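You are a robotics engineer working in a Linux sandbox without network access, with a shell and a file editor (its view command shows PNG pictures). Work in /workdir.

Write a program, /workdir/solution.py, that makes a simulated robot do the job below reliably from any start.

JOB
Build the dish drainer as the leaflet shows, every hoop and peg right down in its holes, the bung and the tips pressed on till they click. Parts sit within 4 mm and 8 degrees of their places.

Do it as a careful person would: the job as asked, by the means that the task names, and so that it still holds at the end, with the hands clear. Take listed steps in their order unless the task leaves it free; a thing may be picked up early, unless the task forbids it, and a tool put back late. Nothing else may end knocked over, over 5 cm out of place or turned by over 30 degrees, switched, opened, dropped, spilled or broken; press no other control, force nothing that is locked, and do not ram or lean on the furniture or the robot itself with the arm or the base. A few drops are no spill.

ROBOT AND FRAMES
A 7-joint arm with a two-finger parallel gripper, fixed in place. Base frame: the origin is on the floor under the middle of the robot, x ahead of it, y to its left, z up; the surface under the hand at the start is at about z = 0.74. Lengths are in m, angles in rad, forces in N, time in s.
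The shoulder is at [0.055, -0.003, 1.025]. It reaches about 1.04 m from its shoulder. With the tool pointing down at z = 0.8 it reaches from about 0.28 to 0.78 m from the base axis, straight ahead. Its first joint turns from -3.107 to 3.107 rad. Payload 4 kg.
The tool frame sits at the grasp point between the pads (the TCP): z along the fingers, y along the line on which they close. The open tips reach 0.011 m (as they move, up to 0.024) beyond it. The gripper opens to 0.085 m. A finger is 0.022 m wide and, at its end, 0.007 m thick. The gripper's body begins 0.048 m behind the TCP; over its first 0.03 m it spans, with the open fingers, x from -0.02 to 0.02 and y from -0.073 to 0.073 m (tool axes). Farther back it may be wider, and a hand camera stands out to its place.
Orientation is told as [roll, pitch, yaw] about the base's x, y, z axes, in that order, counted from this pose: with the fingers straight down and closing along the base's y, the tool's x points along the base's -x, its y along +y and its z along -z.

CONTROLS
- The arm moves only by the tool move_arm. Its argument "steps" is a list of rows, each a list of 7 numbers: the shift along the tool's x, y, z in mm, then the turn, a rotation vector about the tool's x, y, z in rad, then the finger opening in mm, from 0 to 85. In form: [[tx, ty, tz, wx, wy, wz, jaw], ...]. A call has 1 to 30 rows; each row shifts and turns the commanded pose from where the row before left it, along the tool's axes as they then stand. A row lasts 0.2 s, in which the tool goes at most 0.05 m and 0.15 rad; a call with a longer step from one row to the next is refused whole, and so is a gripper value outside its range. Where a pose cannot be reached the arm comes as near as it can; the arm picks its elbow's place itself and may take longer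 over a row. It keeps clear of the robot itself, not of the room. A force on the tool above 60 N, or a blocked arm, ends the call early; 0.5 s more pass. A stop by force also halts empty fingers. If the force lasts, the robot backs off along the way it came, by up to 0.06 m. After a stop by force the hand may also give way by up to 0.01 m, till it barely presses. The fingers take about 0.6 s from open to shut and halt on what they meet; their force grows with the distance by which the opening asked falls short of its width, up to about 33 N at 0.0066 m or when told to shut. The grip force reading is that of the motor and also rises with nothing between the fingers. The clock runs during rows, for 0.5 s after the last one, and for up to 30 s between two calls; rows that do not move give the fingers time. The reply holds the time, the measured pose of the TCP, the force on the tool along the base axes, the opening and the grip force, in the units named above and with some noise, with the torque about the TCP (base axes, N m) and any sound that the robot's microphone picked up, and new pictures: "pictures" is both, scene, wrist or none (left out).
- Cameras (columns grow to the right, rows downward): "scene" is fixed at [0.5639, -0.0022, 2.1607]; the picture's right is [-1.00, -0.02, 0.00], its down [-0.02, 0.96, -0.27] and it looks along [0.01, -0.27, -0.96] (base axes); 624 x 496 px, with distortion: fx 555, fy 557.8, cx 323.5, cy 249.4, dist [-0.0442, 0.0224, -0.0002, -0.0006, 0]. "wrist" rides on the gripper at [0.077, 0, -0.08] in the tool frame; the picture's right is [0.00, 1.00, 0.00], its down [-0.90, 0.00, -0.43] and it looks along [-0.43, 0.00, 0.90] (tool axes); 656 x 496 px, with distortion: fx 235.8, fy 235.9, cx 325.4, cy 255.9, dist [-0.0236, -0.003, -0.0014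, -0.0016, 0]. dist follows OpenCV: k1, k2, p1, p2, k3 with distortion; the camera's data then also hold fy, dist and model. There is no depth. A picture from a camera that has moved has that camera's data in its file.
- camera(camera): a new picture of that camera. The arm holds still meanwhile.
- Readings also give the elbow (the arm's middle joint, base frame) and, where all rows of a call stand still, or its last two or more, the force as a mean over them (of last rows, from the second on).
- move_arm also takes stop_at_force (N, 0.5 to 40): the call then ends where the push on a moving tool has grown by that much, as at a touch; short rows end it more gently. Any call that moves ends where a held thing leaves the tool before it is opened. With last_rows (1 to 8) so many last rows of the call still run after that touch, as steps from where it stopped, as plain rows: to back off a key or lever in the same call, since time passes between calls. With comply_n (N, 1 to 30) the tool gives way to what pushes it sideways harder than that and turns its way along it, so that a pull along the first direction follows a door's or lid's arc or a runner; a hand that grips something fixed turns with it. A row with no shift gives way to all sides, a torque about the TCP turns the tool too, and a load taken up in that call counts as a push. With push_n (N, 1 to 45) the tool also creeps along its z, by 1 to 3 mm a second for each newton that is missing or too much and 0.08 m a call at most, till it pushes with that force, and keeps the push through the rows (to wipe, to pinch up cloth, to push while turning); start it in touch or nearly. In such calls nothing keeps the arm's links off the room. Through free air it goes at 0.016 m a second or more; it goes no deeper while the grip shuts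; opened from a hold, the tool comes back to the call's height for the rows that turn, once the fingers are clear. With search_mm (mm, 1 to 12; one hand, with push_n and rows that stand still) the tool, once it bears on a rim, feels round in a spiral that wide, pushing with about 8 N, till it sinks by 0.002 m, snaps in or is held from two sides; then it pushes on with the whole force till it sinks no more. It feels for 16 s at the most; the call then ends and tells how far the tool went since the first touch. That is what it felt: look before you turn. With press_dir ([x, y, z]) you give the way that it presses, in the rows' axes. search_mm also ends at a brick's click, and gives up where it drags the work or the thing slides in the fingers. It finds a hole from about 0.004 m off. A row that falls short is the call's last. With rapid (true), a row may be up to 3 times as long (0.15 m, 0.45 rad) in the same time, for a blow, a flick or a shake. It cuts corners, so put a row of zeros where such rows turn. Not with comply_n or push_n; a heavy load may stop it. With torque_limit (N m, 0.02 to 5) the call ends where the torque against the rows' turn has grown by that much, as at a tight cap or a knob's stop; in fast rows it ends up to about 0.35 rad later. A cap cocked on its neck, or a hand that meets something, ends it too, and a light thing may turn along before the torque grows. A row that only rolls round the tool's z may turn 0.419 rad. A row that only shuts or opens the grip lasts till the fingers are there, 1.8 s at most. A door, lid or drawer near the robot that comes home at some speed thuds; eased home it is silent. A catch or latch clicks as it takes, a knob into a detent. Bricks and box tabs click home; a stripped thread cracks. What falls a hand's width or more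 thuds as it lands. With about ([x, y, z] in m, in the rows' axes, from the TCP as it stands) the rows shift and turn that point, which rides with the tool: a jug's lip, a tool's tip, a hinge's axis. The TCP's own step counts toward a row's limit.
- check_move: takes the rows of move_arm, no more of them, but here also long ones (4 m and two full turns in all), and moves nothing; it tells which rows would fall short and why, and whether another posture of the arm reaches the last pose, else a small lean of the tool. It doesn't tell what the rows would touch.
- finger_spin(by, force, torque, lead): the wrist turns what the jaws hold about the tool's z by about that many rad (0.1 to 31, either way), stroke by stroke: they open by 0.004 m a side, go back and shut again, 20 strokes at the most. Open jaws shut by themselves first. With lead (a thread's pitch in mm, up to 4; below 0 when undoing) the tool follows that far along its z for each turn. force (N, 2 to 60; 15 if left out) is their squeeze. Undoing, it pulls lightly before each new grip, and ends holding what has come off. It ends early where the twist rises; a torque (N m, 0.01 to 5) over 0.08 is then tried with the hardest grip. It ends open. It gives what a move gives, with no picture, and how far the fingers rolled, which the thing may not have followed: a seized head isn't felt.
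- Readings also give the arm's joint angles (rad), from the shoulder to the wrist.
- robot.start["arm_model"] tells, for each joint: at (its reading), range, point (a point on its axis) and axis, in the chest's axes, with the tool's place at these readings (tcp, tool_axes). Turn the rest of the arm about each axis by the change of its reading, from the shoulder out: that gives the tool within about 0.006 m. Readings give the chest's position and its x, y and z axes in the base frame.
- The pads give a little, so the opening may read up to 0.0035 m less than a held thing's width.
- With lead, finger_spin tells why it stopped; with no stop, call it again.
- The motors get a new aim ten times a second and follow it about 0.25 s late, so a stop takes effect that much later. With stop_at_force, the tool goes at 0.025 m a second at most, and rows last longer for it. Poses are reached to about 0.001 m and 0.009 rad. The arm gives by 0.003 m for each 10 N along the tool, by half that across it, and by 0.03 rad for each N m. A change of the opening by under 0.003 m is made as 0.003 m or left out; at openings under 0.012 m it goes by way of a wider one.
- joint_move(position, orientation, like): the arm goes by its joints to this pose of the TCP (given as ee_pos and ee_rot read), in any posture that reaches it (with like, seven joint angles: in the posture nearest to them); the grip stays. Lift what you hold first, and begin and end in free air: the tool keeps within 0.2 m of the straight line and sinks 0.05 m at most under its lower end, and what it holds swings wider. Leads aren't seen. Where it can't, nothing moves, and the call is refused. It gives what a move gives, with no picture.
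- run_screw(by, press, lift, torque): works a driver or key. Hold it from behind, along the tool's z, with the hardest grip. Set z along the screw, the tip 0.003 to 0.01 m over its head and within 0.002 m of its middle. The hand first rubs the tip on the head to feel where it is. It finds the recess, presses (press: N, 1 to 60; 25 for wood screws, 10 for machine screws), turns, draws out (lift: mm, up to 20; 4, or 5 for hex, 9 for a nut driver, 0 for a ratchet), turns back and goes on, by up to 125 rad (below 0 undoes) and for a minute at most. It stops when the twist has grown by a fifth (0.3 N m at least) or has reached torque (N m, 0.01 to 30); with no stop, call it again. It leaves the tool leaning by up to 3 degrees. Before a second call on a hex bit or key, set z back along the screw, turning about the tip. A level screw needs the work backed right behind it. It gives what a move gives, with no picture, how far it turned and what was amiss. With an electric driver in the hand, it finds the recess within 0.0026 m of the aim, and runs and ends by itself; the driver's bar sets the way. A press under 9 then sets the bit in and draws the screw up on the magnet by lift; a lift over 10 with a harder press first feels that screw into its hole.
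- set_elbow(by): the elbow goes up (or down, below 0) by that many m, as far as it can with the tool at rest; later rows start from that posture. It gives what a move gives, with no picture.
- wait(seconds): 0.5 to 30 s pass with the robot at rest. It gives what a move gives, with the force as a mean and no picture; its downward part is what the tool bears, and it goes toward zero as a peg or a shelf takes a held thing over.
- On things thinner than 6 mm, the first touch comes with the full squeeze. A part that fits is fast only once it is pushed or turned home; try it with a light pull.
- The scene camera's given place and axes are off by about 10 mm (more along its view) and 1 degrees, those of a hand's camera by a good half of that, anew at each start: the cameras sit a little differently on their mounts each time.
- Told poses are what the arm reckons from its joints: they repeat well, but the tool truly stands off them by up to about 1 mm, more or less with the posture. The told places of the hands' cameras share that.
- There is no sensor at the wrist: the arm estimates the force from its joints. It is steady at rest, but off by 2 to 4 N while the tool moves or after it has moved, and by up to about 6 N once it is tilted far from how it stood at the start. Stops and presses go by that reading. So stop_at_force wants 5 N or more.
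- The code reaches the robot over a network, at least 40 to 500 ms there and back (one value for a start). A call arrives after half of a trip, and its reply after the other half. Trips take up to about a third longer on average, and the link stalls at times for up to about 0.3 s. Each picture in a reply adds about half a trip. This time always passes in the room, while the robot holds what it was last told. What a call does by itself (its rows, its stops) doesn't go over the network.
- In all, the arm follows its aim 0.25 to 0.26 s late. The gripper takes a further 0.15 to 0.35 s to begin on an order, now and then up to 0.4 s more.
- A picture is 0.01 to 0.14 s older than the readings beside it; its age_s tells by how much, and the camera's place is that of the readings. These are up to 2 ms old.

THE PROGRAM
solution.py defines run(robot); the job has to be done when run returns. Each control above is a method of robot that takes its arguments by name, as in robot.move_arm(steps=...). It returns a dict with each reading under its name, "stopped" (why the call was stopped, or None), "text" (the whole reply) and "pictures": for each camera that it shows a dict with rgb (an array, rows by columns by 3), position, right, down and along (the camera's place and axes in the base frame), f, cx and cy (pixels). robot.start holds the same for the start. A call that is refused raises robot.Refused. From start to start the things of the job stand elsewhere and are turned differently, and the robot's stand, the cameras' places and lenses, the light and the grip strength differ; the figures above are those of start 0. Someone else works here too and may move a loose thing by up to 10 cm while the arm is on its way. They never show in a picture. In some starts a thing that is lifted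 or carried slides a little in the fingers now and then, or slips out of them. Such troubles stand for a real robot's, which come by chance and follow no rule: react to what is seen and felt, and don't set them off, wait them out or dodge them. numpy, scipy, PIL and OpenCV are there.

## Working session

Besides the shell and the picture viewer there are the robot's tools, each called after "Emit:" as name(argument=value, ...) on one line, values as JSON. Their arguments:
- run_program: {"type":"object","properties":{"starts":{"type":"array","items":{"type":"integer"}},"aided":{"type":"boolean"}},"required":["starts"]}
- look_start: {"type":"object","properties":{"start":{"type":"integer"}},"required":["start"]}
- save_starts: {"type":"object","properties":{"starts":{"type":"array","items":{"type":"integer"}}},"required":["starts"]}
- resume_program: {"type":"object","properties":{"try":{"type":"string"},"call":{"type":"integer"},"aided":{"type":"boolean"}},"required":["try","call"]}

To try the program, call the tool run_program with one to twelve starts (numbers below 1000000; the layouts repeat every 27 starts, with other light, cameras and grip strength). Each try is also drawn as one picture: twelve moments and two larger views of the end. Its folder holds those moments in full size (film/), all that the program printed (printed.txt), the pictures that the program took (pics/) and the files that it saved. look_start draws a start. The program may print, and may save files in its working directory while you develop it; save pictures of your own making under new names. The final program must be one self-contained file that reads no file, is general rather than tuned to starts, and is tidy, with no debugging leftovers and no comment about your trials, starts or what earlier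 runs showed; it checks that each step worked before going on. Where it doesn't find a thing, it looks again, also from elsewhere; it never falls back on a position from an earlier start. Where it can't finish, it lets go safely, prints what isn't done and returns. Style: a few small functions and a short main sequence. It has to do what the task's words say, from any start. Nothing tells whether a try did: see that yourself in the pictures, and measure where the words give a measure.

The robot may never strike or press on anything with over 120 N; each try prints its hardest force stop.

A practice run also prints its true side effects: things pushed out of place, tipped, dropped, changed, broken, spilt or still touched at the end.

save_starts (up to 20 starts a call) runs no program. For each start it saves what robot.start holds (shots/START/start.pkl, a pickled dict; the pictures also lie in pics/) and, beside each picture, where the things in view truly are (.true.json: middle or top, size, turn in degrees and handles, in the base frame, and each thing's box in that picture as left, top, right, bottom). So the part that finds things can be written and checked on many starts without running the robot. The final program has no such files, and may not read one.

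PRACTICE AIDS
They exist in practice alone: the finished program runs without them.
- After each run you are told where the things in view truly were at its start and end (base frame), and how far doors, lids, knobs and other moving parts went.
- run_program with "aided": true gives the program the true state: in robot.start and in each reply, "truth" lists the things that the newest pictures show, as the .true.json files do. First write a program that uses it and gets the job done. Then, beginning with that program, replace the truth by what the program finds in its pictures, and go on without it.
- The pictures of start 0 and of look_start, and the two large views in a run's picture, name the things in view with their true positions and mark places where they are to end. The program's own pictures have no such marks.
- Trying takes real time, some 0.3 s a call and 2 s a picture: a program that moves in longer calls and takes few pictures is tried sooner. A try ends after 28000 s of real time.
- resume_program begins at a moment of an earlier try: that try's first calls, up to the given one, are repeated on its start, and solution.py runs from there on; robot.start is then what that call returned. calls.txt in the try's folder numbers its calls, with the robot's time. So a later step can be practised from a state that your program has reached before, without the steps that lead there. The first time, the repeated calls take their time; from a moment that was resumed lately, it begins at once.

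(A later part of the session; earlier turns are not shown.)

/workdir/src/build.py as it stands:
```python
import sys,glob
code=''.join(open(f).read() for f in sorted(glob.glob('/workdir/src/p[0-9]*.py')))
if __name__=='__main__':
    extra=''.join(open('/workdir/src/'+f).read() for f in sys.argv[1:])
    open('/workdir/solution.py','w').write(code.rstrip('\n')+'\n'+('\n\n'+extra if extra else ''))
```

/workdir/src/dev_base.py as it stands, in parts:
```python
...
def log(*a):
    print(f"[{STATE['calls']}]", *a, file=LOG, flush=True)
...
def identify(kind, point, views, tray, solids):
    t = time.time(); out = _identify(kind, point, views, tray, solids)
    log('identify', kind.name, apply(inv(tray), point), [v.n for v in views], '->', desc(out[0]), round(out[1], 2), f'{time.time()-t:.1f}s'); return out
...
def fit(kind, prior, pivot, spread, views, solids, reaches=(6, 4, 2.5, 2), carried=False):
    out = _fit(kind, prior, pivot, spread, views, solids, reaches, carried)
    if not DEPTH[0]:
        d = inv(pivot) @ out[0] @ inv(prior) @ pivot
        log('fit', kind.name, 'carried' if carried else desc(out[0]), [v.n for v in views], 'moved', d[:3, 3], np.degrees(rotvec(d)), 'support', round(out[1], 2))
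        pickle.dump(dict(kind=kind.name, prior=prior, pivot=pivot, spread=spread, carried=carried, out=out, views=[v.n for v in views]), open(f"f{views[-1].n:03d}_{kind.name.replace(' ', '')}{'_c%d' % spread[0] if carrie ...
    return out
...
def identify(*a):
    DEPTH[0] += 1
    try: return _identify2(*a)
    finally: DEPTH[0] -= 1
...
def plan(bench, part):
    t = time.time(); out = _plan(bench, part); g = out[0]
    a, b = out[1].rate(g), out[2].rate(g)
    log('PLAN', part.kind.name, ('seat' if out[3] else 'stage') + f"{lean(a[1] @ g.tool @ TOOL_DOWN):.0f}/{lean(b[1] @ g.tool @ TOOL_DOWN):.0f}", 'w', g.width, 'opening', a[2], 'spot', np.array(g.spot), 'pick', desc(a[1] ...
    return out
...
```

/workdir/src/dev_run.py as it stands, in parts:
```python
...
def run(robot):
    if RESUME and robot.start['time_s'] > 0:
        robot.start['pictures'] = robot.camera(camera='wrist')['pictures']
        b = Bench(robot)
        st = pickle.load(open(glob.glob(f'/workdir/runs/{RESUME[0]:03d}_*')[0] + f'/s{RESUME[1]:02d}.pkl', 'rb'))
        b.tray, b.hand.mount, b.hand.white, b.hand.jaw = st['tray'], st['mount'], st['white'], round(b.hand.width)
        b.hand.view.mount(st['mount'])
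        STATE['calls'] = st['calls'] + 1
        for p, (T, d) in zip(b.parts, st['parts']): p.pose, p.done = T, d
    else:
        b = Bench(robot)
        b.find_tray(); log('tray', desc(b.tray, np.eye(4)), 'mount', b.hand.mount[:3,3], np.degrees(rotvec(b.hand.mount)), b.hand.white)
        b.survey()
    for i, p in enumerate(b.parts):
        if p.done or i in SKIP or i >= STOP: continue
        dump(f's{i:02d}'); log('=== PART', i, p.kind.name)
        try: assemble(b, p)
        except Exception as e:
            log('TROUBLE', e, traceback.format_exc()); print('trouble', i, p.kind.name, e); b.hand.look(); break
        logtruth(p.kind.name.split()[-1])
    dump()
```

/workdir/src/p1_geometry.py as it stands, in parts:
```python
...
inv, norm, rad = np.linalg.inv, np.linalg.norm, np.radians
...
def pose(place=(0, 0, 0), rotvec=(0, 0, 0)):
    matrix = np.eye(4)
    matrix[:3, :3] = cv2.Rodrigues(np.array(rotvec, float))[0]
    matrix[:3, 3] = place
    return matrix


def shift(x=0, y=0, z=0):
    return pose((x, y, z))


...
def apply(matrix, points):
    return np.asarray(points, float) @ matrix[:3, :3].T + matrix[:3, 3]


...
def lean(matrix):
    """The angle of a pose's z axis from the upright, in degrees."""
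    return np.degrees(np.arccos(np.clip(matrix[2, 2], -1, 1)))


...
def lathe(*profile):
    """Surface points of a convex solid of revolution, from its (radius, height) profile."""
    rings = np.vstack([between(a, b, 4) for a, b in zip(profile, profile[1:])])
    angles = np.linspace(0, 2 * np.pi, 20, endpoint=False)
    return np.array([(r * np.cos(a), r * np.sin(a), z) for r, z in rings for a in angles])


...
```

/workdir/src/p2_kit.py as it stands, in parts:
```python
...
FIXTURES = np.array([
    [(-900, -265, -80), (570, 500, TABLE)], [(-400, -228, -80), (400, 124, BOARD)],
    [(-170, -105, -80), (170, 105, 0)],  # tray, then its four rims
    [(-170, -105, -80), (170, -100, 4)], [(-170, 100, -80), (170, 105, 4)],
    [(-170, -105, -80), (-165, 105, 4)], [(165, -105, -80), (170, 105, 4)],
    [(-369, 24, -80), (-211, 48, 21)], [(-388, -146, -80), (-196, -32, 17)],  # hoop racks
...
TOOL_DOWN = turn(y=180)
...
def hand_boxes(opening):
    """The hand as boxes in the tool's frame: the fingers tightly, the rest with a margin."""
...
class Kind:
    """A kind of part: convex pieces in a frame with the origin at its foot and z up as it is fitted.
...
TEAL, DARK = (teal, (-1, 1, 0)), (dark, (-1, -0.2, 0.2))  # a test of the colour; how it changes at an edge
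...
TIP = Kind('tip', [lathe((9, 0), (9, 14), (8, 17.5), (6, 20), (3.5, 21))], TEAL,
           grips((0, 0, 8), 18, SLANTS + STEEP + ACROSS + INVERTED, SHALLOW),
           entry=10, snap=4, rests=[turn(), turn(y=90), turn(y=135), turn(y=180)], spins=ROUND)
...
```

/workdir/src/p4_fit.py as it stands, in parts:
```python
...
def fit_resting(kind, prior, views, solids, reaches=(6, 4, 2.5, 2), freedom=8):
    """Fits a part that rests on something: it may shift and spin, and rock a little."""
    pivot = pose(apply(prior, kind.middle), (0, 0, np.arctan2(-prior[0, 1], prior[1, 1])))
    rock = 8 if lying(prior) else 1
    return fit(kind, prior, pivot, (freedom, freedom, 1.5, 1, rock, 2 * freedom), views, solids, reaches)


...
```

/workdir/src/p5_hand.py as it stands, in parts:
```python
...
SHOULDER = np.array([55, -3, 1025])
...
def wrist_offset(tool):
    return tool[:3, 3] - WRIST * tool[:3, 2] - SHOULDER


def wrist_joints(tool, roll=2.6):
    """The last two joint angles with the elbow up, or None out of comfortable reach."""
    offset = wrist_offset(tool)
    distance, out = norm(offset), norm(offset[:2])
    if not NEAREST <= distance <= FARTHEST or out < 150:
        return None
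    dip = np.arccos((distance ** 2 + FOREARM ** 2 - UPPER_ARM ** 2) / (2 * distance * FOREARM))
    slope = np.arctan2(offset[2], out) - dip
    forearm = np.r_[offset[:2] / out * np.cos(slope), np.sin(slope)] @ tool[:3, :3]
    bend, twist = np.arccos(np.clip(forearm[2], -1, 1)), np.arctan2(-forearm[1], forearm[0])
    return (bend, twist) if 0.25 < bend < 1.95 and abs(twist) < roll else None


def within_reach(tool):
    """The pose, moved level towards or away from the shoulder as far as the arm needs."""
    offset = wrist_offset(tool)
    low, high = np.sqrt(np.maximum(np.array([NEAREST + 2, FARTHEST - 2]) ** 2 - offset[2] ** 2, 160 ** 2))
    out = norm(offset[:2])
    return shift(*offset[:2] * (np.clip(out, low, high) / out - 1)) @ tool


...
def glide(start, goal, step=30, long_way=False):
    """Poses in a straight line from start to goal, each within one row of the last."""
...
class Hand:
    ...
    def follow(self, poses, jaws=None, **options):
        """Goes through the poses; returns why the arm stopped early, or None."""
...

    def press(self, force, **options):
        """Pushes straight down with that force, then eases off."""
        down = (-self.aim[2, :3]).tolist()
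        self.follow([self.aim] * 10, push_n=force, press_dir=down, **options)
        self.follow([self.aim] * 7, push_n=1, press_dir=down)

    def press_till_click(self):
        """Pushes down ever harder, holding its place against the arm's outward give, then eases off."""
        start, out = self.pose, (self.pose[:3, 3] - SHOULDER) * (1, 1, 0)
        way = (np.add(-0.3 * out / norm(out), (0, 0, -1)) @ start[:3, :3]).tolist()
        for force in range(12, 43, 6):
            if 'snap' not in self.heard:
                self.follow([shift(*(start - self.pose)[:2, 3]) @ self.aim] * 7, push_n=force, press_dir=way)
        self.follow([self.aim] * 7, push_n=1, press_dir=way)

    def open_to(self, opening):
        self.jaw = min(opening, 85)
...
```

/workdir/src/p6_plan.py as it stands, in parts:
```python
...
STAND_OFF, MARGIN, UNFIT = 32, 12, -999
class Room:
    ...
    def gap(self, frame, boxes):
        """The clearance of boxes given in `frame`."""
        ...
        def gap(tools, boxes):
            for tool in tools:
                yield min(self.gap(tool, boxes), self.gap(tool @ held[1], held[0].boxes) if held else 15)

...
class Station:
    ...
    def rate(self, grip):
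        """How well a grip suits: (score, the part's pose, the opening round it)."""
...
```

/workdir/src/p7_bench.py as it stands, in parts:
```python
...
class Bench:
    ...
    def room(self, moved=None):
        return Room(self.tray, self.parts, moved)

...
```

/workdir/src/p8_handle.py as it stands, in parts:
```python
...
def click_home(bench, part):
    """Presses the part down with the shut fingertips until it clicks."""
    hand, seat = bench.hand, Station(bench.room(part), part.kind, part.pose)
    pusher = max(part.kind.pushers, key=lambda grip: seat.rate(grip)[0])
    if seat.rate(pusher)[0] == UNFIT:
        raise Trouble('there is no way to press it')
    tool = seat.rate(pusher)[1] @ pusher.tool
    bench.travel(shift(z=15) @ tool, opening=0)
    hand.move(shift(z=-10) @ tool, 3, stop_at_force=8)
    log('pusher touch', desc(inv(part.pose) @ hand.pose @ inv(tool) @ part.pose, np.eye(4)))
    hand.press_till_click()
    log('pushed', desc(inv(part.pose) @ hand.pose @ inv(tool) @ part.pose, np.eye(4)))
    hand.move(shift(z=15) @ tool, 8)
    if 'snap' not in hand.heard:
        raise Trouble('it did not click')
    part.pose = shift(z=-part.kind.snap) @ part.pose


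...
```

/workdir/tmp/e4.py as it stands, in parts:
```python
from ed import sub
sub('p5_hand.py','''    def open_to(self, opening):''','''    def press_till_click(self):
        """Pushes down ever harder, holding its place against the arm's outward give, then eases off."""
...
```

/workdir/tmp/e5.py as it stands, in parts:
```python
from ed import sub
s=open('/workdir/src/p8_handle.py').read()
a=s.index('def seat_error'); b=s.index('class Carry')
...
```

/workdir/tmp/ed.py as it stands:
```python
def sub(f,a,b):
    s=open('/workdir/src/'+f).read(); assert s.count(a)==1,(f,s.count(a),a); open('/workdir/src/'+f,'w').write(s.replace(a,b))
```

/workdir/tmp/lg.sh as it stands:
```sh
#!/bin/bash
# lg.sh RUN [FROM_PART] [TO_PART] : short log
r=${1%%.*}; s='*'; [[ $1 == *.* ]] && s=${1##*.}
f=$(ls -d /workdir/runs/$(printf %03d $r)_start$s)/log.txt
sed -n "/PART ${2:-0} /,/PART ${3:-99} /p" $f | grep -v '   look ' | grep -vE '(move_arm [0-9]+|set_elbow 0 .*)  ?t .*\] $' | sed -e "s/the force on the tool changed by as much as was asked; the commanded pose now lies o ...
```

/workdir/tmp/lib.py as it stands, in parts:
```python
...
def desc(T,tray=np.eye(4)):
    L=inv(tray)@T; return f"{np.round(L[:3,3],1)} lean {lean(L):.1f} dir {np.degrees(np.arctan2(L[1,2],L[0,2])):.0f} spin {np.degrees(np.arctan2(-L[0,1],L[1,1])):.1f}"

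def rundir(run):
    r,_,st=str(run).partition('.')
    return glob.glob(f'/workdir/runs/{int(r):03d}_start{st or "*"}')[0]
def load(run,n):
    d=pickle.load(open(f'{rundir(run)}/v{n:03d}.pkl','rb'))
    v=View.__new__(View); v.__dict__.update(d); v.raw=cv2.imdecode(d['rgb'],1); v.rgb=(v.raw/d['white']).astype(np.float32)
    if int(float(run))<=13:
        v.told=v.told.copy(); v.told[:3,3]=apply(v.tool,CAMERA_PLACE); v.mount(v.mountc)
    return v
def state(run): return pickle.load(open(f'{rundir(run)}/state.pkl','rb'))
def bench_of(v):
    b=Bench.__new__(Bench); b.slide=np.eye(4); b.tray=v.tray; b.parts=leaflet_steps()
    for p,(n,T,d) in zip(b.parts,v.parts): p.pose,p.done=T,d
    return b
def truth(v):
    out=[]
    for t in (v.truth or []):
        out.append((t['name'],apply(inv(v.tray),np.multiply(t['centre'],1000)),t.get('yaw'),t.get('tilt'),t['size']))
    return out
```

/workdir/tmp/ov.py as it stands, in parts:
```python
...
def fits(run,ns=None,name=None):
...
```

```bash
cd /workdir/tmp; for s in 0 22 5 13; do echo "-- $s"; W=170 bash lg.sh 19.$s 0 1 | grep -E 'PLAN|MISHAP|TROUBLE|placed|push|touch|search|pressed|seat err' | sed -e 's/ pick .*| put/ put/'; done; W=250 bash lg.sh 19.22 0 1 | tail -24
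```

```text
-- 0
[47] PLAN bung stage15/0 w 16 opening 30 spot [ 0.  0. 19.] put [ 360.  -183.5   11. ] lean 0.0 dir -63 spin 9
[73] PLAN bung seat35/55 w 16 opening 30 spot [ 0.  0. 20.] put [44.2 63.8 26.5] lean 55.0 dir -30 spin -30.0 0.
[84] seat error [-0.1 -0.3] 14 2.0
[86] touch [ 0.6 -0.3 16.1] lean 0.2 dir -159 spin 0.2
[87]    move_arm 10 {'push_n': 10, 'search_mm': 3} t 219.9 [46.9 62.8 33.7] F [-0.1, -0.6, 2.2] w 15.0 ['the tool went since the first touch: [-0.0025, -0.0007, -0.0081]'
[88]    move_arm 7 {'push_n': 1} t 222.0 [46.9 62.8 34. ] F [-0.6, -0.2, 1.2] w 15.0 
[88] searched [1.4 0.6 8.1] lean 2.6 dir -14 spin 0.6
[89]    move_arm 10 {'push_n': 10} t 224.6 [46.7 63.2 33.4] F [-0.2, 1.7, 8.6] w 15.0 
[90]    move_arm 7 {'push_n': 1} t 226.6 [46.3 63.2 33.7] F [3.2, -1.0, 0.6] w 15.0 
[90] pressed [0.5 0.8 7.8] lean 2.7 dir -16 spin 0.6
[94] placed [-0.2  0.5 -0.1] lean 6.2 dir 2 spin -0.3 0.7911265479091675
[97] pusher touch [-0.3  1.1  4.2] lean 0.1 dir -60 spin -0.1
[98]    move_arm 7 {'push_n': 12} t 242.9 [32.  64.  53.4] F [-1.6, 0.3, 12.2] w 0.0 
[99]    move_arm 7 {'push_n': 18} t 244.9 [34.3 66.3 53.2] F [-7.4, -2.0, 17.8] w 0.0 
[100]    move_arm 7 {'push_n': 24} t 246.9 [34.2 64.8 52.7] F [-9.4, 0.4, 28.9] w 0.0 
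[101]    move_arm 7 {'push_n': 30} t 249.0 [33.2 66.  53.2] F [-13.2, -1.5, 33.4] w 0.0 
[102]    move_arm 7 {'push_n': 36} t 251.0 [24.1 67.  47.3] F [-8.7, -0.6, 38.6] w 0.0 ['heard: snap']
[103]    move_arm 7 {'push_n': 1} t 253.1 [17.8 69.7 45.7] F [-0.9, -0.1, 0.2] w 0.0 
[103] pushed [-12.5  -2.8  -4.4] lean 0.1 dir 92 spin 0.0
-- 22
[45] PLAN bung stage3/0 w 39 opening 53 spot [ 0.   0.  16.4] put [ 20.  -40.   32.4] lean 0.0 dir 180 spin -0.0
[70] PLAN bung seat46/45 w 16 opening 30 spot [ 0.  0. 20.] put [42.3 64.9 29.2] lean 45.0 dir -30 spin -30.0 0.5s
[71] MISHAP there is no clear way
[81] PLAN bung seat46/45 w 16 opening 30 spot [ 0.  0. 20.] put [42.3 64.9 29.2] lean 45.0 dir -30 spin -30.0 0.6s
[82] MISHAP there is no clear way
[92] PLAN bung seat46/45 w 16 opening 30 spot [ 0.  0. 21.] put [42.9 64.6 29.9] lean 45.0 dir -30 spin -30.0 0.6s
[93] MISHAP there is no clear way
[93] TROUBLE there is no clear way Traceback (most recent call last):
-- 5
[47] PLAN bung seat35/55 w 16 opening 30 spot [ 0.  0. 20.] put [44.2 63.8 26.5] lean 55.0 dir -30 spin -30.0 0.
[58] seat error [0.1 0.4] 14 2.0
[60] touch [ 0.3 -0.1 12.5] lean 0.0 dir 91 spin 0.0
[61]    move_arm 10 {'push_n': 10, 'search_mm': 3} t 167.9 [44.1 64.4 31.5] F [-1.4, -0.2, -0.3] w 15.6 ['the tool went since the first touch: [0.0011, -0.0003, -0.0062]'
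[62]    move_arm 7 {'push_n': 1} t 170.2 [44.1 64.4 31.5] F [-1.2, 0.5, 1.6] w 15.6 
[62] searched [-1.7  0.6  5.6] lean 1.7 dir -1 spin 0.6
[66] placed [-0.7 -0.3  0. ] lean 4.3 dir -11 spin -0.1 0.7667904204178222
[69] pusher touch [-0.1  0.9  4.1] lean 0.2 dir 178 spin -0.1
[70]    move_arm 7 {'push_n': 12} t 189.5 [31.2 63.7 53.1] F [-4.7, -0.7, 9.5] w 0.0 
[71]    move_arm 7 {'push_n': 18} t 191.8 [34.1 66.3 52.9] F [-6.3, -1.0, 16.6] w 0.0 
[72]    move_arm 7 {'push_n': 24} t 194.1 [34.1 65.2 52.6] F [-11.7, -0.6, 30.5] w 0.0 
[73]    move_arm 7 {'push_n': 30} t 196.3 [33.9 66.1 52.6] F [-15.7, -0.8, 38.4] w 0.0 
[74]    move_arm 7 {'push_n': 36} t 199.1 [31.1 66.1 53.4] F [-1.9, 1.5, 2.5] w 0.0 ['stops so far: 1', 'stopped in row 7: the arm was blocked; the commanded pose is now 
[75]    move_arm 7 {'push_n': 42} t 201.4 [34.5 65.5 50.9] F [-5.9, 2.3, 38.2] w 0.0 ['stops so far: 1']
[76]    move_arm 7 {'push_n': 1} t 203.7 [30.3 67.3 52.4] F [-1.1, 1.0, 5.0] w 0.0 ['stops so far: 1']
[76] pushed [-0.3  4.1  2.6] lean 2.5 dir -93 spin -0.8
[77] MISHAP it did not click
[87] PLAN bung seat19/20 w 16 opening 30 spot [ 0.  0. 17.] put [30.  66.2 31. ] lean 20.0 dir -90 spin -90.0 0.6s
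[97] seat error [0.5 0.3] 6 1.1
[99] touch [ 0.1 -0.1 13.8] lean 0.3 dir 4 spin -0.1
[100]    move_arm 10 {'push_n': 10, 'search_mm': 3} t 265.2 [29.5 65.5 36.8] F [0.3, -0.1, 1.2] w 16.1 ['the tool went since the first touch: [-0.0004, 0.0004, -0.0063]',
[101]    move_arm 7 {'push_n': 1} t 267.5 [29.5 65.5 36.8] F [-0.1, 0.2, 0.6] w 16.1 ['stops so far: 1']
[101] searched [0.2 0.  6.6] lean 0.8 dir 1 spin -0.1
[105] placed [ 1.3 -1.4  0.6] lean 0.3 dir -150 spin 0.1 0.8281608875587652
[107] pusher touch [-1.  -0.1  4.1] lean 0.2 dir -41 spin 0.1
[108]    move_arm 7 {'push_n': 12} t 280.9 [29.8 62.7 52.9] F [-6.5, 4.7, 18.1] w 0.0 ['stops so far: 1']
[109]    move_arm 7 {'push_n': 18} t 283.1 [28.2 66.1 52.9] F [-4.5, 4.2, 20.8] w 0.0 ['stops so far: 1']
[110]    move_arm 7 {'push_n': 24} t 285.4 [29.  66.1 51. ] F [-5.0, 5.4, 27.2] w 0.0 ['stops so far: 1']
[111]    move_arm 7 {'push_n': 30} t 287.7 [31.4 68.  47.3] F [-3.0, 0.2, 30.6] w 0.0 ['heard: snap', 'stops so far: 1']
[112]    move_arm 7 {'push_n': 1} t 290.0 [31.4 69.  47.5] F [-2.4, 0.8, 3.4] w 0.0 ['stops so far: 1']
[112] pushed [-3.1  1.3 -2.6] lean 0.2 dir 133 spin -0.0
-- 13
[46] PLAN bung seat34/55 w 16 opening 30 spot [ 0.  0. 19.] put [16.5 64.2 25.9] lean 55.0 dir -150 spin -150.0
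[57] seat error [ 0.1 -0. ] 3 0.1
[59] touch [ 0.8 -0.7 13.1] lean 0.2 dir 165 spin 0.3
[60]    move_arm 10 {'push_n': 10, 'search_mm': 3} t 147.1 [10.6 61.8 32.4] F [-4.2, 0.4, 9.7] w 15.1 ['the tool went since the first touch: [0.0018, 0.0058, -0.0062]']
[61]    move_arm 7 {'push_n': 1} t 149.1 [10.8 61.6 32.9] F [-2.2, -2.9, 1.5] w 15.1 
[61] searched [5.8 1.4 6.1] lean 1.4 dir -34 spin -4.6
[65] placed [3.2 1.3 0.1] lean 5.2 dir -14 spin 0.0 0.7785567565898102
[68] pusher touch [-1.9 -1.1  3. ] lean 0.4 dir 75 spin -0.2
[69]    move_arm 7 {'push_n': 12} t 165.7 [30.  71.8 53.7] F [-0.8, 1.6, 16.9] w 0.0 
[70]    move_arm 7 {'push_n': 18} t 167.7 [29.5 72.7 53.7] F [0.6, 3.4, 20.4] w 0.0 
[71]    move_arm 7 {'push_n': 24} t 169.7 [29.3 73.1 53.6] F [2.4, 4.2, 27.1] w 0.0 
[72]    move_arm 7 {'push_n': 30} t 171.6 [29.6 74.3 53.2] F [5.1, 2.1, 24.9] w 0.0 
[73]    move_arm 7 {'push_n': 36} t 173.6 [30.5 73.4 53.4] F [5.1, 2.2, 37.3] w 0.0 
[74]    move_arm 7 {'push_n': 42} t 175.5 [30.6 73.4 53.2] F [5.6, 2.5, 43.1] w 0.0 
[75]    move_arm 7 {'push_n': 1} t 177.5 [37.9 73.4 52.2] F [-0.3, 0.4, 2.3] w 0.0 
[75] pushed [-7.4  2.8  1.3] lean 0.2 dir -150 spin -0.2
[76] MISHAP it did not click
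[86] PLAN bung seat8/0 w 16 opening 30 spot [ 0.  0. 14.] put [30. 72. 29.] lean 0.0 dir 105 spin -75.0 0.9s
[96] seat error [-1.1  2.8] 11 1.9
[98] touch [-0.1 -0.1 13.9] lean 0.2 dir 107 spin 0.0
[99]    move_arm 10 {'push_n': 10, 'search_mm': 3} t 230.9 [29.3 68.7 34.8] F [-0.5, -0.3, 2.0] w 15.7 ['the tool went since the first touch: [-0.0002, 0.0001, -0.006]', 
[100]    move_arm 7 {'push_n': 1} t 232.8 [29.4 68.5 35.7] F [-0.5, -0.4, 0.8] w 15.7 
[100] searched [0.  0.1 7.6] lean 0.3 dir 46 spin -0.0
[104] placed [-0.1  0.2 -0.2] lean 2.3 dir 2 spin 0.3 0.905905140999939
[106] pusher touch [-1.2 -0.2  1.1] lean 0.3 dir -90 spin -0.0
[107]    move_arm 7 {'push_n': 12} t 244.1 [28.9 68.7 51.1] F [-2.0, -0.1, 12.3] w 0.0 
[108]    move_arm 7 {'push_n': 18} t 246.1 [29.  68.8 46.6] F [-2.4, -0.4, 19.1] w 0.0 ['heard: snap']
[109]    move_arm 7 {'push_n': 1} t 248.0 [28.3 69.8 47.9] F [-0.5, -0.5, 0.5] w 0.0 
[109] pushed [-0.5 -0.2 -3. ] lean 0.2 dir -124 spin -0.0
[92] identify bung [ 20.  -36.   19.5] [23, 24, 25] -> [ 19.  -20.2  14. ] lean 90.7 dir -90 spin -89.6 0.73 2.9s
[92] PLAN bung seat46/45 w 16 opening 30 spot [ 0.  0. 21.] pick [ 20.  -68.2  28.3] lean 45.7 dir -87 spin 90.4 | put [42.9 64.6 29.9] lean 45.0 dir -30 spin -30.0 0.6s
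[93]    move_arm 4 {saf: 15} t 239.9 [  2.1 -52.2  99.2] F [-2.0, 0.3, 0.4] w 85.3 
[93] MISHAP there is no clear way
[93] TROUBLE there is no clear way Traceback (most recent call last):
  File "solution.py", line 1178, in run
    try: assemble(b, p)
         ~~~~~~~~^^^^^^
  File "solution.py", line 1073, in assemble
    if carry_on(bench, part):
       ~~~~~~~~^^^^^^^^^^^^^
  File "solution.py", line 1030, in carry_on
    carry.take(start)
    ~~~~~~~~~~^^^^^^^
  File "solution.py", line 932, in take
    self.bench.travel(part.pose @ grip.tool @ shift(z=-STAND_OFF), opening=opening)
    ~~~~~~~~~~~~~~~~~^^^^^^^^^^^^^^^^^^^^^^^^^^^^^^^^^^^^^^^^^^^^^^^^^^^^^^^^^^^^^^
  File "solution.py", line 755, in travel
    rise, rest = self.room(part).route(hand.aim, goal, (hand.width, width), part and (part.kind, held))
                 ~~~~~~~~~~~~~~~~~~~~~^^^^^^^^^^^^^^^^^^^^^^^^^^^^^^^^^^^^^^^^^^^^^^^^^^^^^^^^^^^^^^^^^
  File "solution.py", line 688, in route
    raise Trouble('there is no clear way')
<run_path>.Trouble: there is no clear way
```

```bash
cd /workdir/tmp; cat > t34.py <<'EOF'
from lib import *
v=load('19.22',25); b=bench_of(v); p=b.parts[0]; st=state('19.22'); p.pose=st['parts'][0][0]
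g,here,goal,seats=plan(b,p); _,p.pose,op=here.rate(g)
start=v.tool; goal=p.pose@g.tool@shift(z=-STAND_OFF); room=b.room()
print(desc(start@TOOL_DOWN,b.tray),desc(goal@TOOL_DOWN,b.tray), wrist_joints(start),wrist_joints(goal), norm(wrist_offset(goal)))
first,second=hand_boxes(85),hand_boxes(op); both=np.vstack([first,second])
for height in np.arange(min(start[2,3],goal[2,3]),1120,45):
  for lw in (0,1):
    up, over = (within_reach(shift(z=max(0, height - end[2, 3])) @ end) for end in (start, goal))
    across = [up] + [within_reach(step) for step in glide(up, over, long_way=lw)] + [over]
    print(round(height),lw,''.join('.' if wrist_joints(s,2.8) else 'X' for s in across), round(min(room.gap(s,both) for s in across),1), round(min(room.gap(s,second) for s in glide(over,goal,12)),1), round(room.gap(goal,second),1))
    if height<830: print([np.round(wrist_joints(s,4),1).tolist() if wrist_joints(s,4) else None for s in across])
EOF
python3 t34.py
```

```text
[ 10.3 -44.8  69.2] lean 20.1 dir -136 spin 45.0 [ 21.3 -91.1  50.6] lean 45.7 dir -87 spin 90.4 (np.float64(0.8062190231663662), np.float64(-1.9406874507965544)) (np.float64(0.5070279593756726), np.float64(0.11614947239970078)) 368.04063033577006
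825 0 ......XXX.... 15 15 15
[[0.8, -1.9], [0.7, -2.0], [0.6, -2.0], [0.5, -2.0], [0.4, -2.0], [0.3, -2.0], None, None, None, [0.3, 0.1], [0.4, 0.1], [0.5, 0.1], [0.5, 0.1]]
825 1 .......................XXXXXXXXXXXXXXXX........... 10.3 15 15
[[0.8, -1.9], [0.8, -1.8], [0.8, -1.7], [0.7, -1.6], [0.7, -1.5], [0.7, -1.3], [0.7, -1.2], [0.6, -1.1], [0.6, -1.0], [0.6, -0.8], [0.6, -0.7], [0.5, -0.6], [0.5, -0.5], [0.5, -0.3], [0.5, -0.2], [0.4, -0.1], [0.4, 0.0], [0.4, 0.2], [0.3, 0.3], [0.3, 0.4], [0.3, 0.6], [0.3, 0.7], [0.3, 0.9], None, None, None, None, None, None, None, None, None, None, None, None, None, None, None, None, [0.3, -1.1], [0.3, -0.9], [0.3, -0.8], [0.3, -0.7], [0.4, -0.5], [0.4, -0.4], [0.4, -0.3], [0.4, -0.1], [0.5, -0.0], [0.5, 0.1], [0.5, 0.1]]
870 0 ......XXXX... 15 15 15
870 1 ..........................XXXXXXXXXXXXXXXXXX...... 15 15 15
915 0 .......XXXXXX 15 15 15
915 1 ..............................XXXXXXXXXXXXXXXXXXXX 15 15 15
960 0 ........XXXXX 15 15 15
960 1 ...................................XXXXXXXXXXXXXXX 15 15 15
1005 0 .........XXXX 15 15 15
1005 1 .........................................XXXXXXXXX 15 15 15
1050 0 .........XXXX 15 15 15
1050 1 ...............................................XXX 15 15 15
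1095 0 ........XXXXX 15 15 15
1095 1 ..............................................XXXX 15 15 15
```

```bash
cd /workdir/tmp; cat > e6.py <<'EOF'
from ed import sub
sub('p5_hand.py','''    forearm = np.r_[offset[:2] / out * np.cos(slope), np.sin(slope)] @ tool[:3, :3]
    bend, twist = np.arccos(np.clip(forearm[2], -1, 1)), np.arctan2(-forearm[1], forearm[0])
    return (bend, twist) if 0.25 < bend < 1.95 and abs(twist) < roll else None
''','''    forearm, under = np.array([(*offset[:2] / out * np.cos(angle), np.sin(angle))
                               for angle in (slope, slope - np.pi / 2)]) @ tool[:3, :3]
    bend, twist = np.arccos(np.clip(forearm[2], -1, 1)), np.arctan2(-forearm[1], forearm[0])
    return (bend, twist) if 0.25 < bend < 1.95 and abs(twist) < roll and under[2] > -0.3 * np.sin(bend) else None
''')
sub('p5_hand.py',s_old:='''    def press_till_click(self):
        """Pushes down ever harder, holding its place against the arm's outward give, then eases off."""
        start, out = self.pose, (self.pose[:3, 3] - SHOULDER) * (1, 1, 0)
        way = (np.add(-0.3 * out / norm(out), (0, 0, -1)) @ start[:3, :3]).tolist()
        for force in range(12, 43, 6):
            if 'snap' not in self.heard:
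                self.follow([shift(*(start - self.pose)[:2, 3]) @ self.aim] * 7, push_n=force, press_dir=way)
        self.follow([self.aim] * 7, push_n=1, press_dir=way)

''','')
sub('p5_hand.py','''    def press(self, force, **options):
        """Pushes straight down with that force, then eases off."""
        down = (-self.aim[2, :3]).tolist()
''','''    def press(self, force, inward=0, **options):
        """Pushes down with that force, then eases off. A slant `inward` makes up for the arm's outward give."""
        out = (self.pose[:3, 3] - SHOULDER) * (1, 1, 0)
        down = (-(inward * out / norm(out) + (0, 0, 1)) @ self.aim[:3, :3]).tolist()
''')
sub('p8_handle.py','''    hand.press_till_click()
    log('pushed', desc(inv(part.pose) @ hand.pose @ inv(tool) @ part.pose, np.eye(4)))
''','''    for force in (27, 38):
        if 'snap' not in hand.heard:
            hand.press(force, inward=0.2)
            log('pushed', desc(inv(part.pose) @ hand.pose @ inv(tool) @ part.pose, np.eye(4)))
''')
EOF
python3 e6.py; cd ..; echo "RESUME=(18,14)" > src/dev_cfg.txt; sed -i "s#glob.glob(f'/workdir/runs/{RESUME\[0\]:03d}_\*')\[0\]#glob.glob(f'/workdir/runs/{RESUME[0]:03d}_start{RESUME[2]}')[0]#" src/dev_run.py; echo "RESUME=(18,14,8)" > src/dev_cfg.txt; python3 src/build.py dev_base.py dev_run.py; grep -n RESUME src/dev_run.py; grep 'PART 14' runs/018_start8/log.txt
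```

```text
2:RESUME = None
6:    if RESUME and robot.start['time_s'] > 0:
9:        st = pickle.load(open(glob.glob(f'/workdir/runs/{RESUME[0]:03d}_start{RESUME[2]}')[0] + f'/s{RESUME[1]:02d}.pkl', 'rb'))
[370] === PART 14 tip
```

Emit:
resume_program(try="018_start8", call=370, aided=true)

```text
start 8: the program ran to its end; ended at 1740 s after 295 calls; force stops 0; side effects: none; picture: runs/020_start8/film.png
truly, at the start (base frame, m): plate hoop middle [0.716, -0.035, 0.803], turned -135.0 degrees; plate hoop middle [0.694, -0.057, 0.803], turned -135.0 degrees; plate hoop middle [0.671, -0.08, 0.803], turned -135.0 degrees; plate hoop middle [0.648, -0.103, 0.803], turned -135.0 degrees; plate hoop middle [0.626, -0.125, 0.803], turned -135.0 degrees; plate hoop middle [0.603, -0.148, 0.803], turned -135.0 degrees; glass peg middle [0.32, -0.48, 0.814], turned -135.0 degrees; glass peg middle [0.288, -0.513, 0.814], turned -135.0 degrees; glass peg middle [0.255, -0.545, 0.814], turned -135.0 degrees; glass peg middle [0.223, -0.578, 0.814], turned -135.0 degrees; tall hoop middle [0.747, -0.181, 0.826], turned -135.0 degrees; cutlery cup middle [0.341, -0.58, 0.795], turned -23.0 degrees; cup divider middle [0.303, -0.638, 0.807], turned -135.0 degrees; peg tip middle [0.271, -0.424, 0.76], turned -135.0 degrees; peg tip middle [0.23, -0.453, 0.76], turned -135.0 degrees; peg tip middle [0.2, -0.494, 0.76], turned -135.0 degrees
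truly, at the end (base frame, m): plate hoop middle [0.598, -0.237, 0.806], turned -135.0 degrees; plate hoop middle [0.577, -0.258, 0.806], turned -136.0 degrees; plate hoop middle [0.555, -0.28, 0.806], turned -135.0 degrees; plate hoop middle [0.534, -0.301, 0.806], turned -136.0 degrees; plate hoop middle [0.513, -0.322, 0.806], turned -135.0 degrees; plate hoop middle [0.491, -0.343, 0.806], turned -136.0 degrees; glass peg middle [0.466, -0.403, 0.817], turned -120.0 degrees; glass peg middle [0.417, -0.353, 0.817], turned -120.0 degrees; glass peg middle [0.413, -0.456, 0.817], turned -105.0 degrees; glass peg middle [0.364, -0.406, 0.817], turned -105.0 degrees; tall hoop middle [0.616, -0.363, 0.829], turned -135.0 degrees; cutlery cup middle [0.478, -0.486, 0.802], turned 44.0 degrees; cup divider middle [0.478, -0.487, 0.814], turned -136.0 degrees; peg tip middle [0.271, -0.424, 0.76], turned -135.0 degrees; peg tip middle [0.23, -0.453, 0.76], turned -135.0 degrees; peg tip middle [0.2, -0.494, 0.76], turned -135.0 degrees
trouble 14 tip it does not come to its seat
```

```bash
cd /workdir/tmp; W=200 bash lg.sh 20.8 14 18 | grep -E 'PLAN|MISHAP|TROUBLE|identify|fit tip' | head -30
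```

```text
[382] identify tip [ 440.  -184.   -23.5] [1, 2, 3] -> [ 439.4 -176.5  -15.4] lean 141.6 dir -81 spin -75.7 0.69 1.2s
[382] PLAN tip stage52/0 w 18 opening 32 spot [ 6.  0. 19.] pick [ 439.2 -192.7   -5.3] lean 52.0 dir -91 spin 92.5 | put [ 354. -176.    6.] lean 0.0 dir 72 spin -135.0 27.4s
[386] fit tip [ 439.1 -170.5  -15.9] lean 141.6 dir -82 spin 92.4 [4] moved [ 4.4 -4.1 -0.5] [-0.  -0.  -0.1] support 0.81
[394] fit tip carried [5] moved [-0.8  0.1  0.3] [0.  0.7 0. ] support 0.63
[394] fit tip carried [5] moved [-1.9  0.4  2.2] [0.3 5.2 0.1] support 0.73
[407] identify tip [ 364.  -168.   -13.5] [6, 7, 8] -> [ 356.1 -175.7  -14.4] lean 94.4 dir 44 spin 44.2 0.65 1.4s
[407] PLAN tip stage5/0 w 18 opening 32 spot [ 0.  0. 19.] pick [ 363.1 -169.4    3.9] lean 4.6 dir 29 spin -135.8 | put [ 358.2 -171.8    6. ] lean 0.0 dir 72 spin -135.0 29.3s
[411] fit tip [ 355.7 -176.2  -14.9] lean 94.3 dir 44 spin -135.7 [9] moved [-0.1  0.6 -0.5] [-0.1 -0.   0.1] support 0.77
[418] fit tip carried [10] moved [-0.5 -0.2  0.4] [-0.1  1.   0.1] support 0.36
[418] fit tip carried [10] moved [-3.1  0.4  5.1] [ 0.6 11.7 -0.1] support 0.79
[431] identify tip [ 360.  -168.   -13.5] [11, 12, 13] -> [ 354.3 -174.   -12.7] lean 101.0 dir 40 spin 39.9 0.66 1.1s
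[431] PLAN tip stage11/0 w 18 opening 32 spot [ 6.  0. 19.] pick [ 358.8 -170.7    5.5] lean 11.1 dir 34 spin -140.1 | put [ 354. -176.    6.] lean 0.0 dir 72 spin -135.0 28.9s
[435] fit tip [ 354.7 -174.6  -13.2] lean 101.0 dir 41 spin -139.1 [14] moved [-0.5  0.1 -0.5] [-0. -0.  1.] support 0.68
[442] fit tip carried [15] moved [-0.6 -0.2  0.4] [-0.   0.6 -0. ] support 0.33
[442] fit tip carried [15] moved [-3.3  0.3  5.8] [-0.1 11.4  0.1] support 0.75
[455] identify tip [ 364.  -168.   -13.5] [16, 17, 18] -> [ 356.1 -173.9  -14.3] lean 93.2 dir 45 spin 44.9 0.73 0.8s
[455] PLAN tip stage3/0 w 18 opening 32 spot [ 0.  0. 19.] pick [ 362.6 -167.5    4.2] lean 3.2 dir 42 spin -135.1 | put [ 358.2 -171.8    6. ] lean 0.0 dir 72 spin -135.0 24.4s
[459] fit tip [ 356.  -174.3  -14.8] lean 93.2 dir 45 spin -135.0 [19] moved [-0.2  0.3 -0.5] [-0.1  0.   0.1] support 0.75
[466] fit tip carried [20] moved [-1.  -0.1  0.4] [ 0.   1.2 -0. ] support 0.34
[466] fit tip carried [20] moved [-3.9  0.5  4.2] [ 0.3 11.   0.1] support 0.77
[480] identify tip [ 360.  -168.   -13.5] [21, 22, 23] -> [ 354.8 -174.8  -14.4] lean 93.5 dir 44 spin 43.9 0.67 1.1s
[480] PLAN tip stage4/0 w 18 opening 32 spot [ 0.  0. 19.] pick [ 361.1 -168.1    4. ] lean 3.9 dir 68 spin -136.1 | put [ 358.2 -171.8    6. ] lean 0.0 dir 72 spin -135.0 26.6s
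[484] fit tip [ 354.9 -175.3  -14.9] lean 93.5 dir 44 spin -135.9 [24] moved [-0.3  0.3 -0.5] [-0.1  0.   0.2] support 0.76
[491] fit tip carried [25] moved [-0.6 -0.3  0.6] [-0.   1.4  0. ] support 0.4
[491] fit tip carried [25] moved [-2.8  0.8  3.8] [ 0.1 11.4  0.1] support 0.79
[505] identify tip [ 360.  -168.   -13.5] [26, 27, 28] -> [ 355.6 -175.7  -13.4] lean 98.6 dir 48 spin 47.8 0.74 1.0s
[505] PLAN tip stage9/0 w 18 opening 32 spot [ 6.  0. 19.] pick [ 358.6 -171.9    5. ] lean 8.7 dir 56 spin -132.2 | put [ 354. -176.    6.] lean 0.0 dir 72 spin -135.0 25.1s
[508] fit tip [ 355.3 -176.1  -14. ] lean 98.6 dir 47 spin -132.6 [29] moved [-0.2  0.5 -0.5] [ 0.   0.  -0.4] support 0.7
[515] fit tip carried [30] moved [-0.5 -0.5  0.4] [-0.   0.3 -0.1] support 0.34
[515] fit tip carried [30] moved [-3.5  0.3  5.4] [ 0.2 10.2  0. ] support 0.73
```

```bash
cd /workdir/tmp; python3 ov.py 20.8 4-5 9-10 14-15 tip; python3 - <<'EOF'
from lib import *
for n in (9,10,14):
    v=load('20.8',n); print([t for t in truth(v) if 'tip' in t[0]])
EOF
```

```text
[('peg tip', array([ 218.59, -127.96,  -14.09]), -135.0, 0, [0.018, 0.018, 0.021]), ('peg tip', array([ 268.12, -136.24,  -14.09]), -135.0, 0, [0.018, 0.018, 0.021]), ('peg tip', array([ 318.29, -128.25,  -14.09]), -135.0, 0, [0.018, 0.018, 0.021])]
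[('peg tip', array([ 218.59, -127.96,  -14.09]), -135.0, 0, [0.018, 0.018, 0.021]), ('peg tip', array([ 268.12, -136.24,  -14.09]), -135.0, 0, [0.018, 0.018, 0.021]), ('peg tip', array([ 318.29, -128.25,  -14.09]), -135.0, 0, [0.018, 0.018, 0.021])]
[('peg tip', array([ 218.59, -127.96,  -14.09]), -135.0, 0, [0.018, 0.018, 0.021]), ('peg tip', array([ 268.12, -136.24,  -14.09]), -135.0, 0, [0.018, 0.018, 0.021]), ('peg tip', array([ 318.29, -128.25,  -14.09]), -135.0, 0, [0.018, 0.018, 0.021])]
```

View /workdir/tmp/a.png

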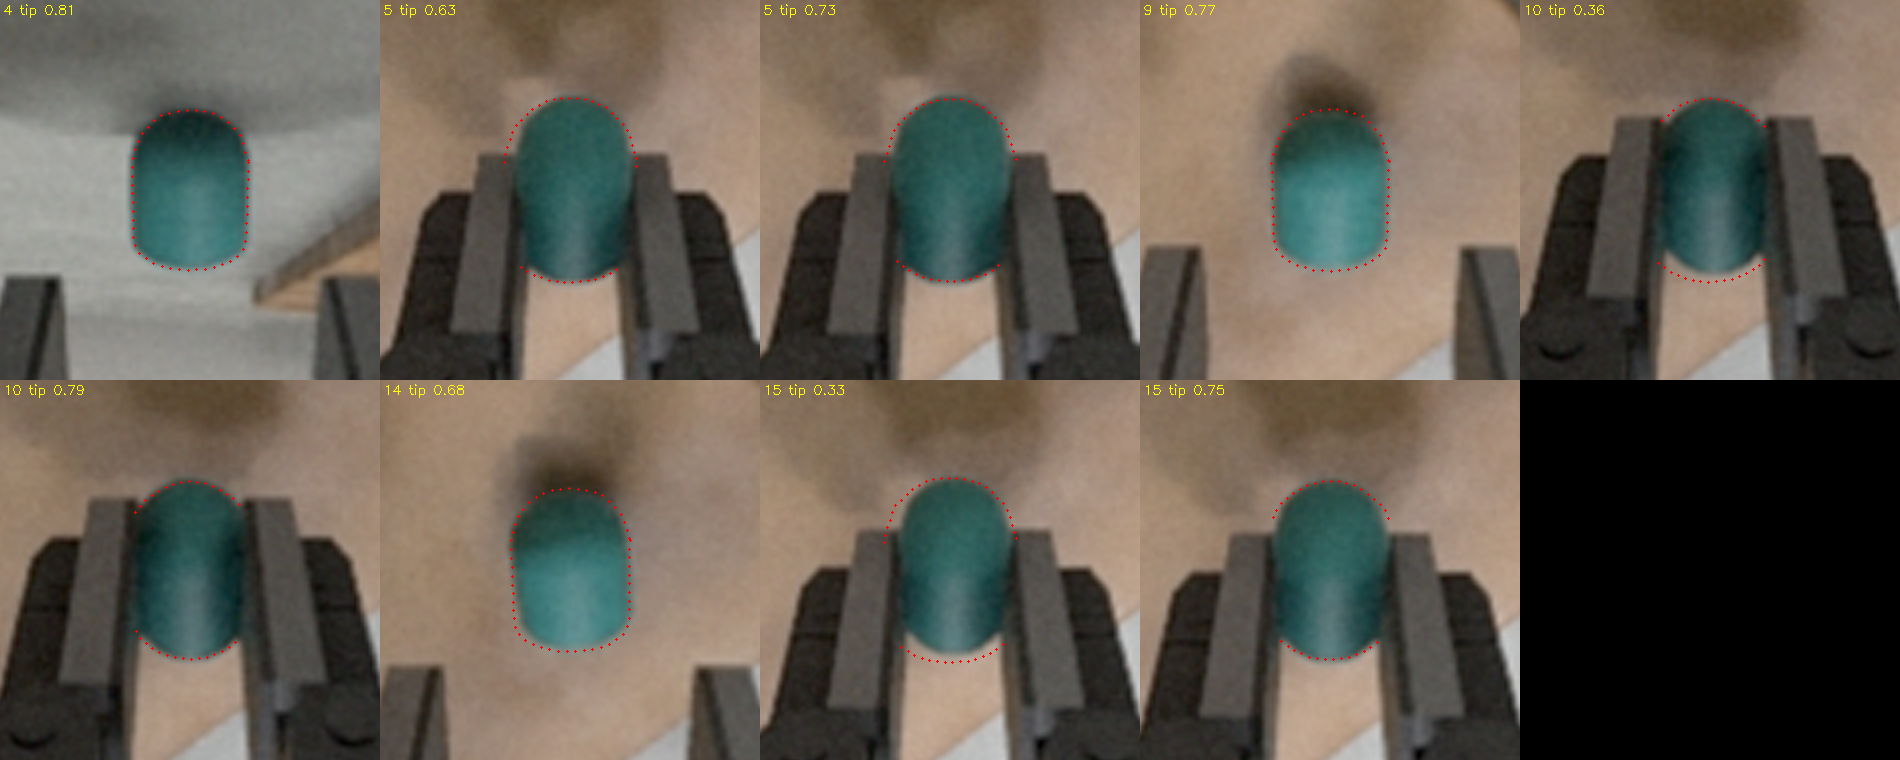

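```bash
cd /workdir/tmp; cat > t35.py <<'EOF'
from ov import *
import re
cases=[]
for run in ['20.8','17.0','17.3','17.1']:
    for l in open(rundir(run)+'/log.txt'):
        m=re.search(r'identify tip \[(.*?)\] \[(.*?)\] ->',l)
        if m and len(m[2].split(','))==3: cases.append((run,[int(x) for x in m[2].split(',')],[float(x) for x in m[1].split()]))
cases=cases[:3]+cases[12::2]
data=[]
for run,ns,pt in cases:
    vs=[load(run,n) for n in ns]; b=bench_of(vs[0]); P=apply(b.tray,pt); sol=[(b.tray,FIXTURES[2:])]
    T,s=identify(TIP,P,vs,b.tray,sol); data.append((vs,T,sol,b.tray))
held=[(load(run,d['n']),d) for run in ('20.8','17.0','17.3','17.1') for d in fits(run,None,'tip') if d['carried'] and d['spread'][0]<0.6]
held=held[:5]+held[12:]
for R,H,rho in [(9,21,6.5),(9,21,8),(9,21,9),(9,20.5,9),(8.7,21,8.7),(8.7,20.5,8.7),(8.7,20.5,7),(8.5,20.5,8.5),(8.5,20,7)]:
    prof=[(R,0)]+[(R-rho+rho*np.cos(a),H-rho+rho*np.sin(a)) for a in rad([0,22,45,67,90])]
    k=Kind('tip',[lathe(*prof)],TEAL,[],10)
    r=[fit_resting(k,T,vs,sol,(3,2,2,2)) for vs,T,sol,tray in data]
    h=[fit(k,d['prior'],d['pivot'],(0.5,0.3,0.3,1,1,0.5),[v],[],(4,3,2,2),True)[1] for v,d in held]
    print(R,H,rho,np.round([x[1] for x in r],2),np.round([lean(x[0]) for x in r[:3]]),'mean',round(np.mean([x[1] for x in r]),3),'| held',np.round(h[:8],2),round(np.mean(h),3))
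EOF
python3 t35.py
```

```text
9 21 6.5 [0.66 0.63 0.64 0.75 0.74 0.76 0.75 0.74 0.79 0.75 0.81] [142.  95.  98.] mean 0.728 | held [0.58 0.32 0.31 0.35 0.43 0.6  0.43 0.61] 0.48
9 21 8 [0.76 0.7  0.72 0.88 0.86 0.86 0.84 0.79 0.88 0.86 0.91] [141.  94.  96.] mean 0.823 | held [0.63 0.48 0.4  0.57 0.59 0.64 0.55 0.72] 0.584
9 21 9 [0.79 0.71 0.73 0.9  0.9  0.89 0.88 0.8  0.88 0.87 0.93] [141.  93.  95.] mean 0.842 | held [0.62 0.6  0.46 0.64 0.7  0.67 0.57 0.74] 0.63
9 20.5 9 [0.79 0.7  0.73 0.9  0.88 0.88 0.87 0.79 0.86 0.85 0.92] [142.  93.  94.] mean 0.834 | held [0.52 0.69 0.53 0.65 0.72 0.68 0.6  0.71] 0.63
8.7 21 8.7 [0.81 0.74 0.75 0.87 0.88 0.84 0.85 0.82 0.84 0.82 0.88] [141.  94.  94.] mean 0.828 | held [0.61 0.67 0.54 0.65 0.73 0.68 0.59 0.69] 0.641
8.7 20.5 8.7 [0.78 0.69 0.71 0.82 0.83 0.79 0.83 0.79 0.79 0.77 0.82] [141.  93.  94.] mean 0.784 | held [0.53 0.69 0.57 0.64 0.73 0.62 0.62 0.64] 0.621
8.7 20.5 7 [0.83 0.75 0.76 0.92 0.94 0.88 0.88 0.86 0.91 0.88 0.93] [140.  93.  94.] mean 0.868 | held [0.61 0.6  0.48 0.63 0.66 0.68 0.56 0.69] 0.624
8.5 20.5 8.5 [0.74 0.66 0.66 0.68 0.7  0.68 0.75 0.73 0.69 0.63 0.68] [140.  93.  94.] mean 0.691 | held [0.51 0.7  0.57 0.63 0.7  0.6  0.63 0.63] 0.601
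8.5 20 7 [0.8  0.71 0.72 0.78 0.8  0.76 0.79 0.77 0.76 0.72 0.77] [141.  93.  94.] mean 0.762 | held [0.56 0.74 0.54 0.68 0.68 0.6  0.6  0.67] 0.622
```

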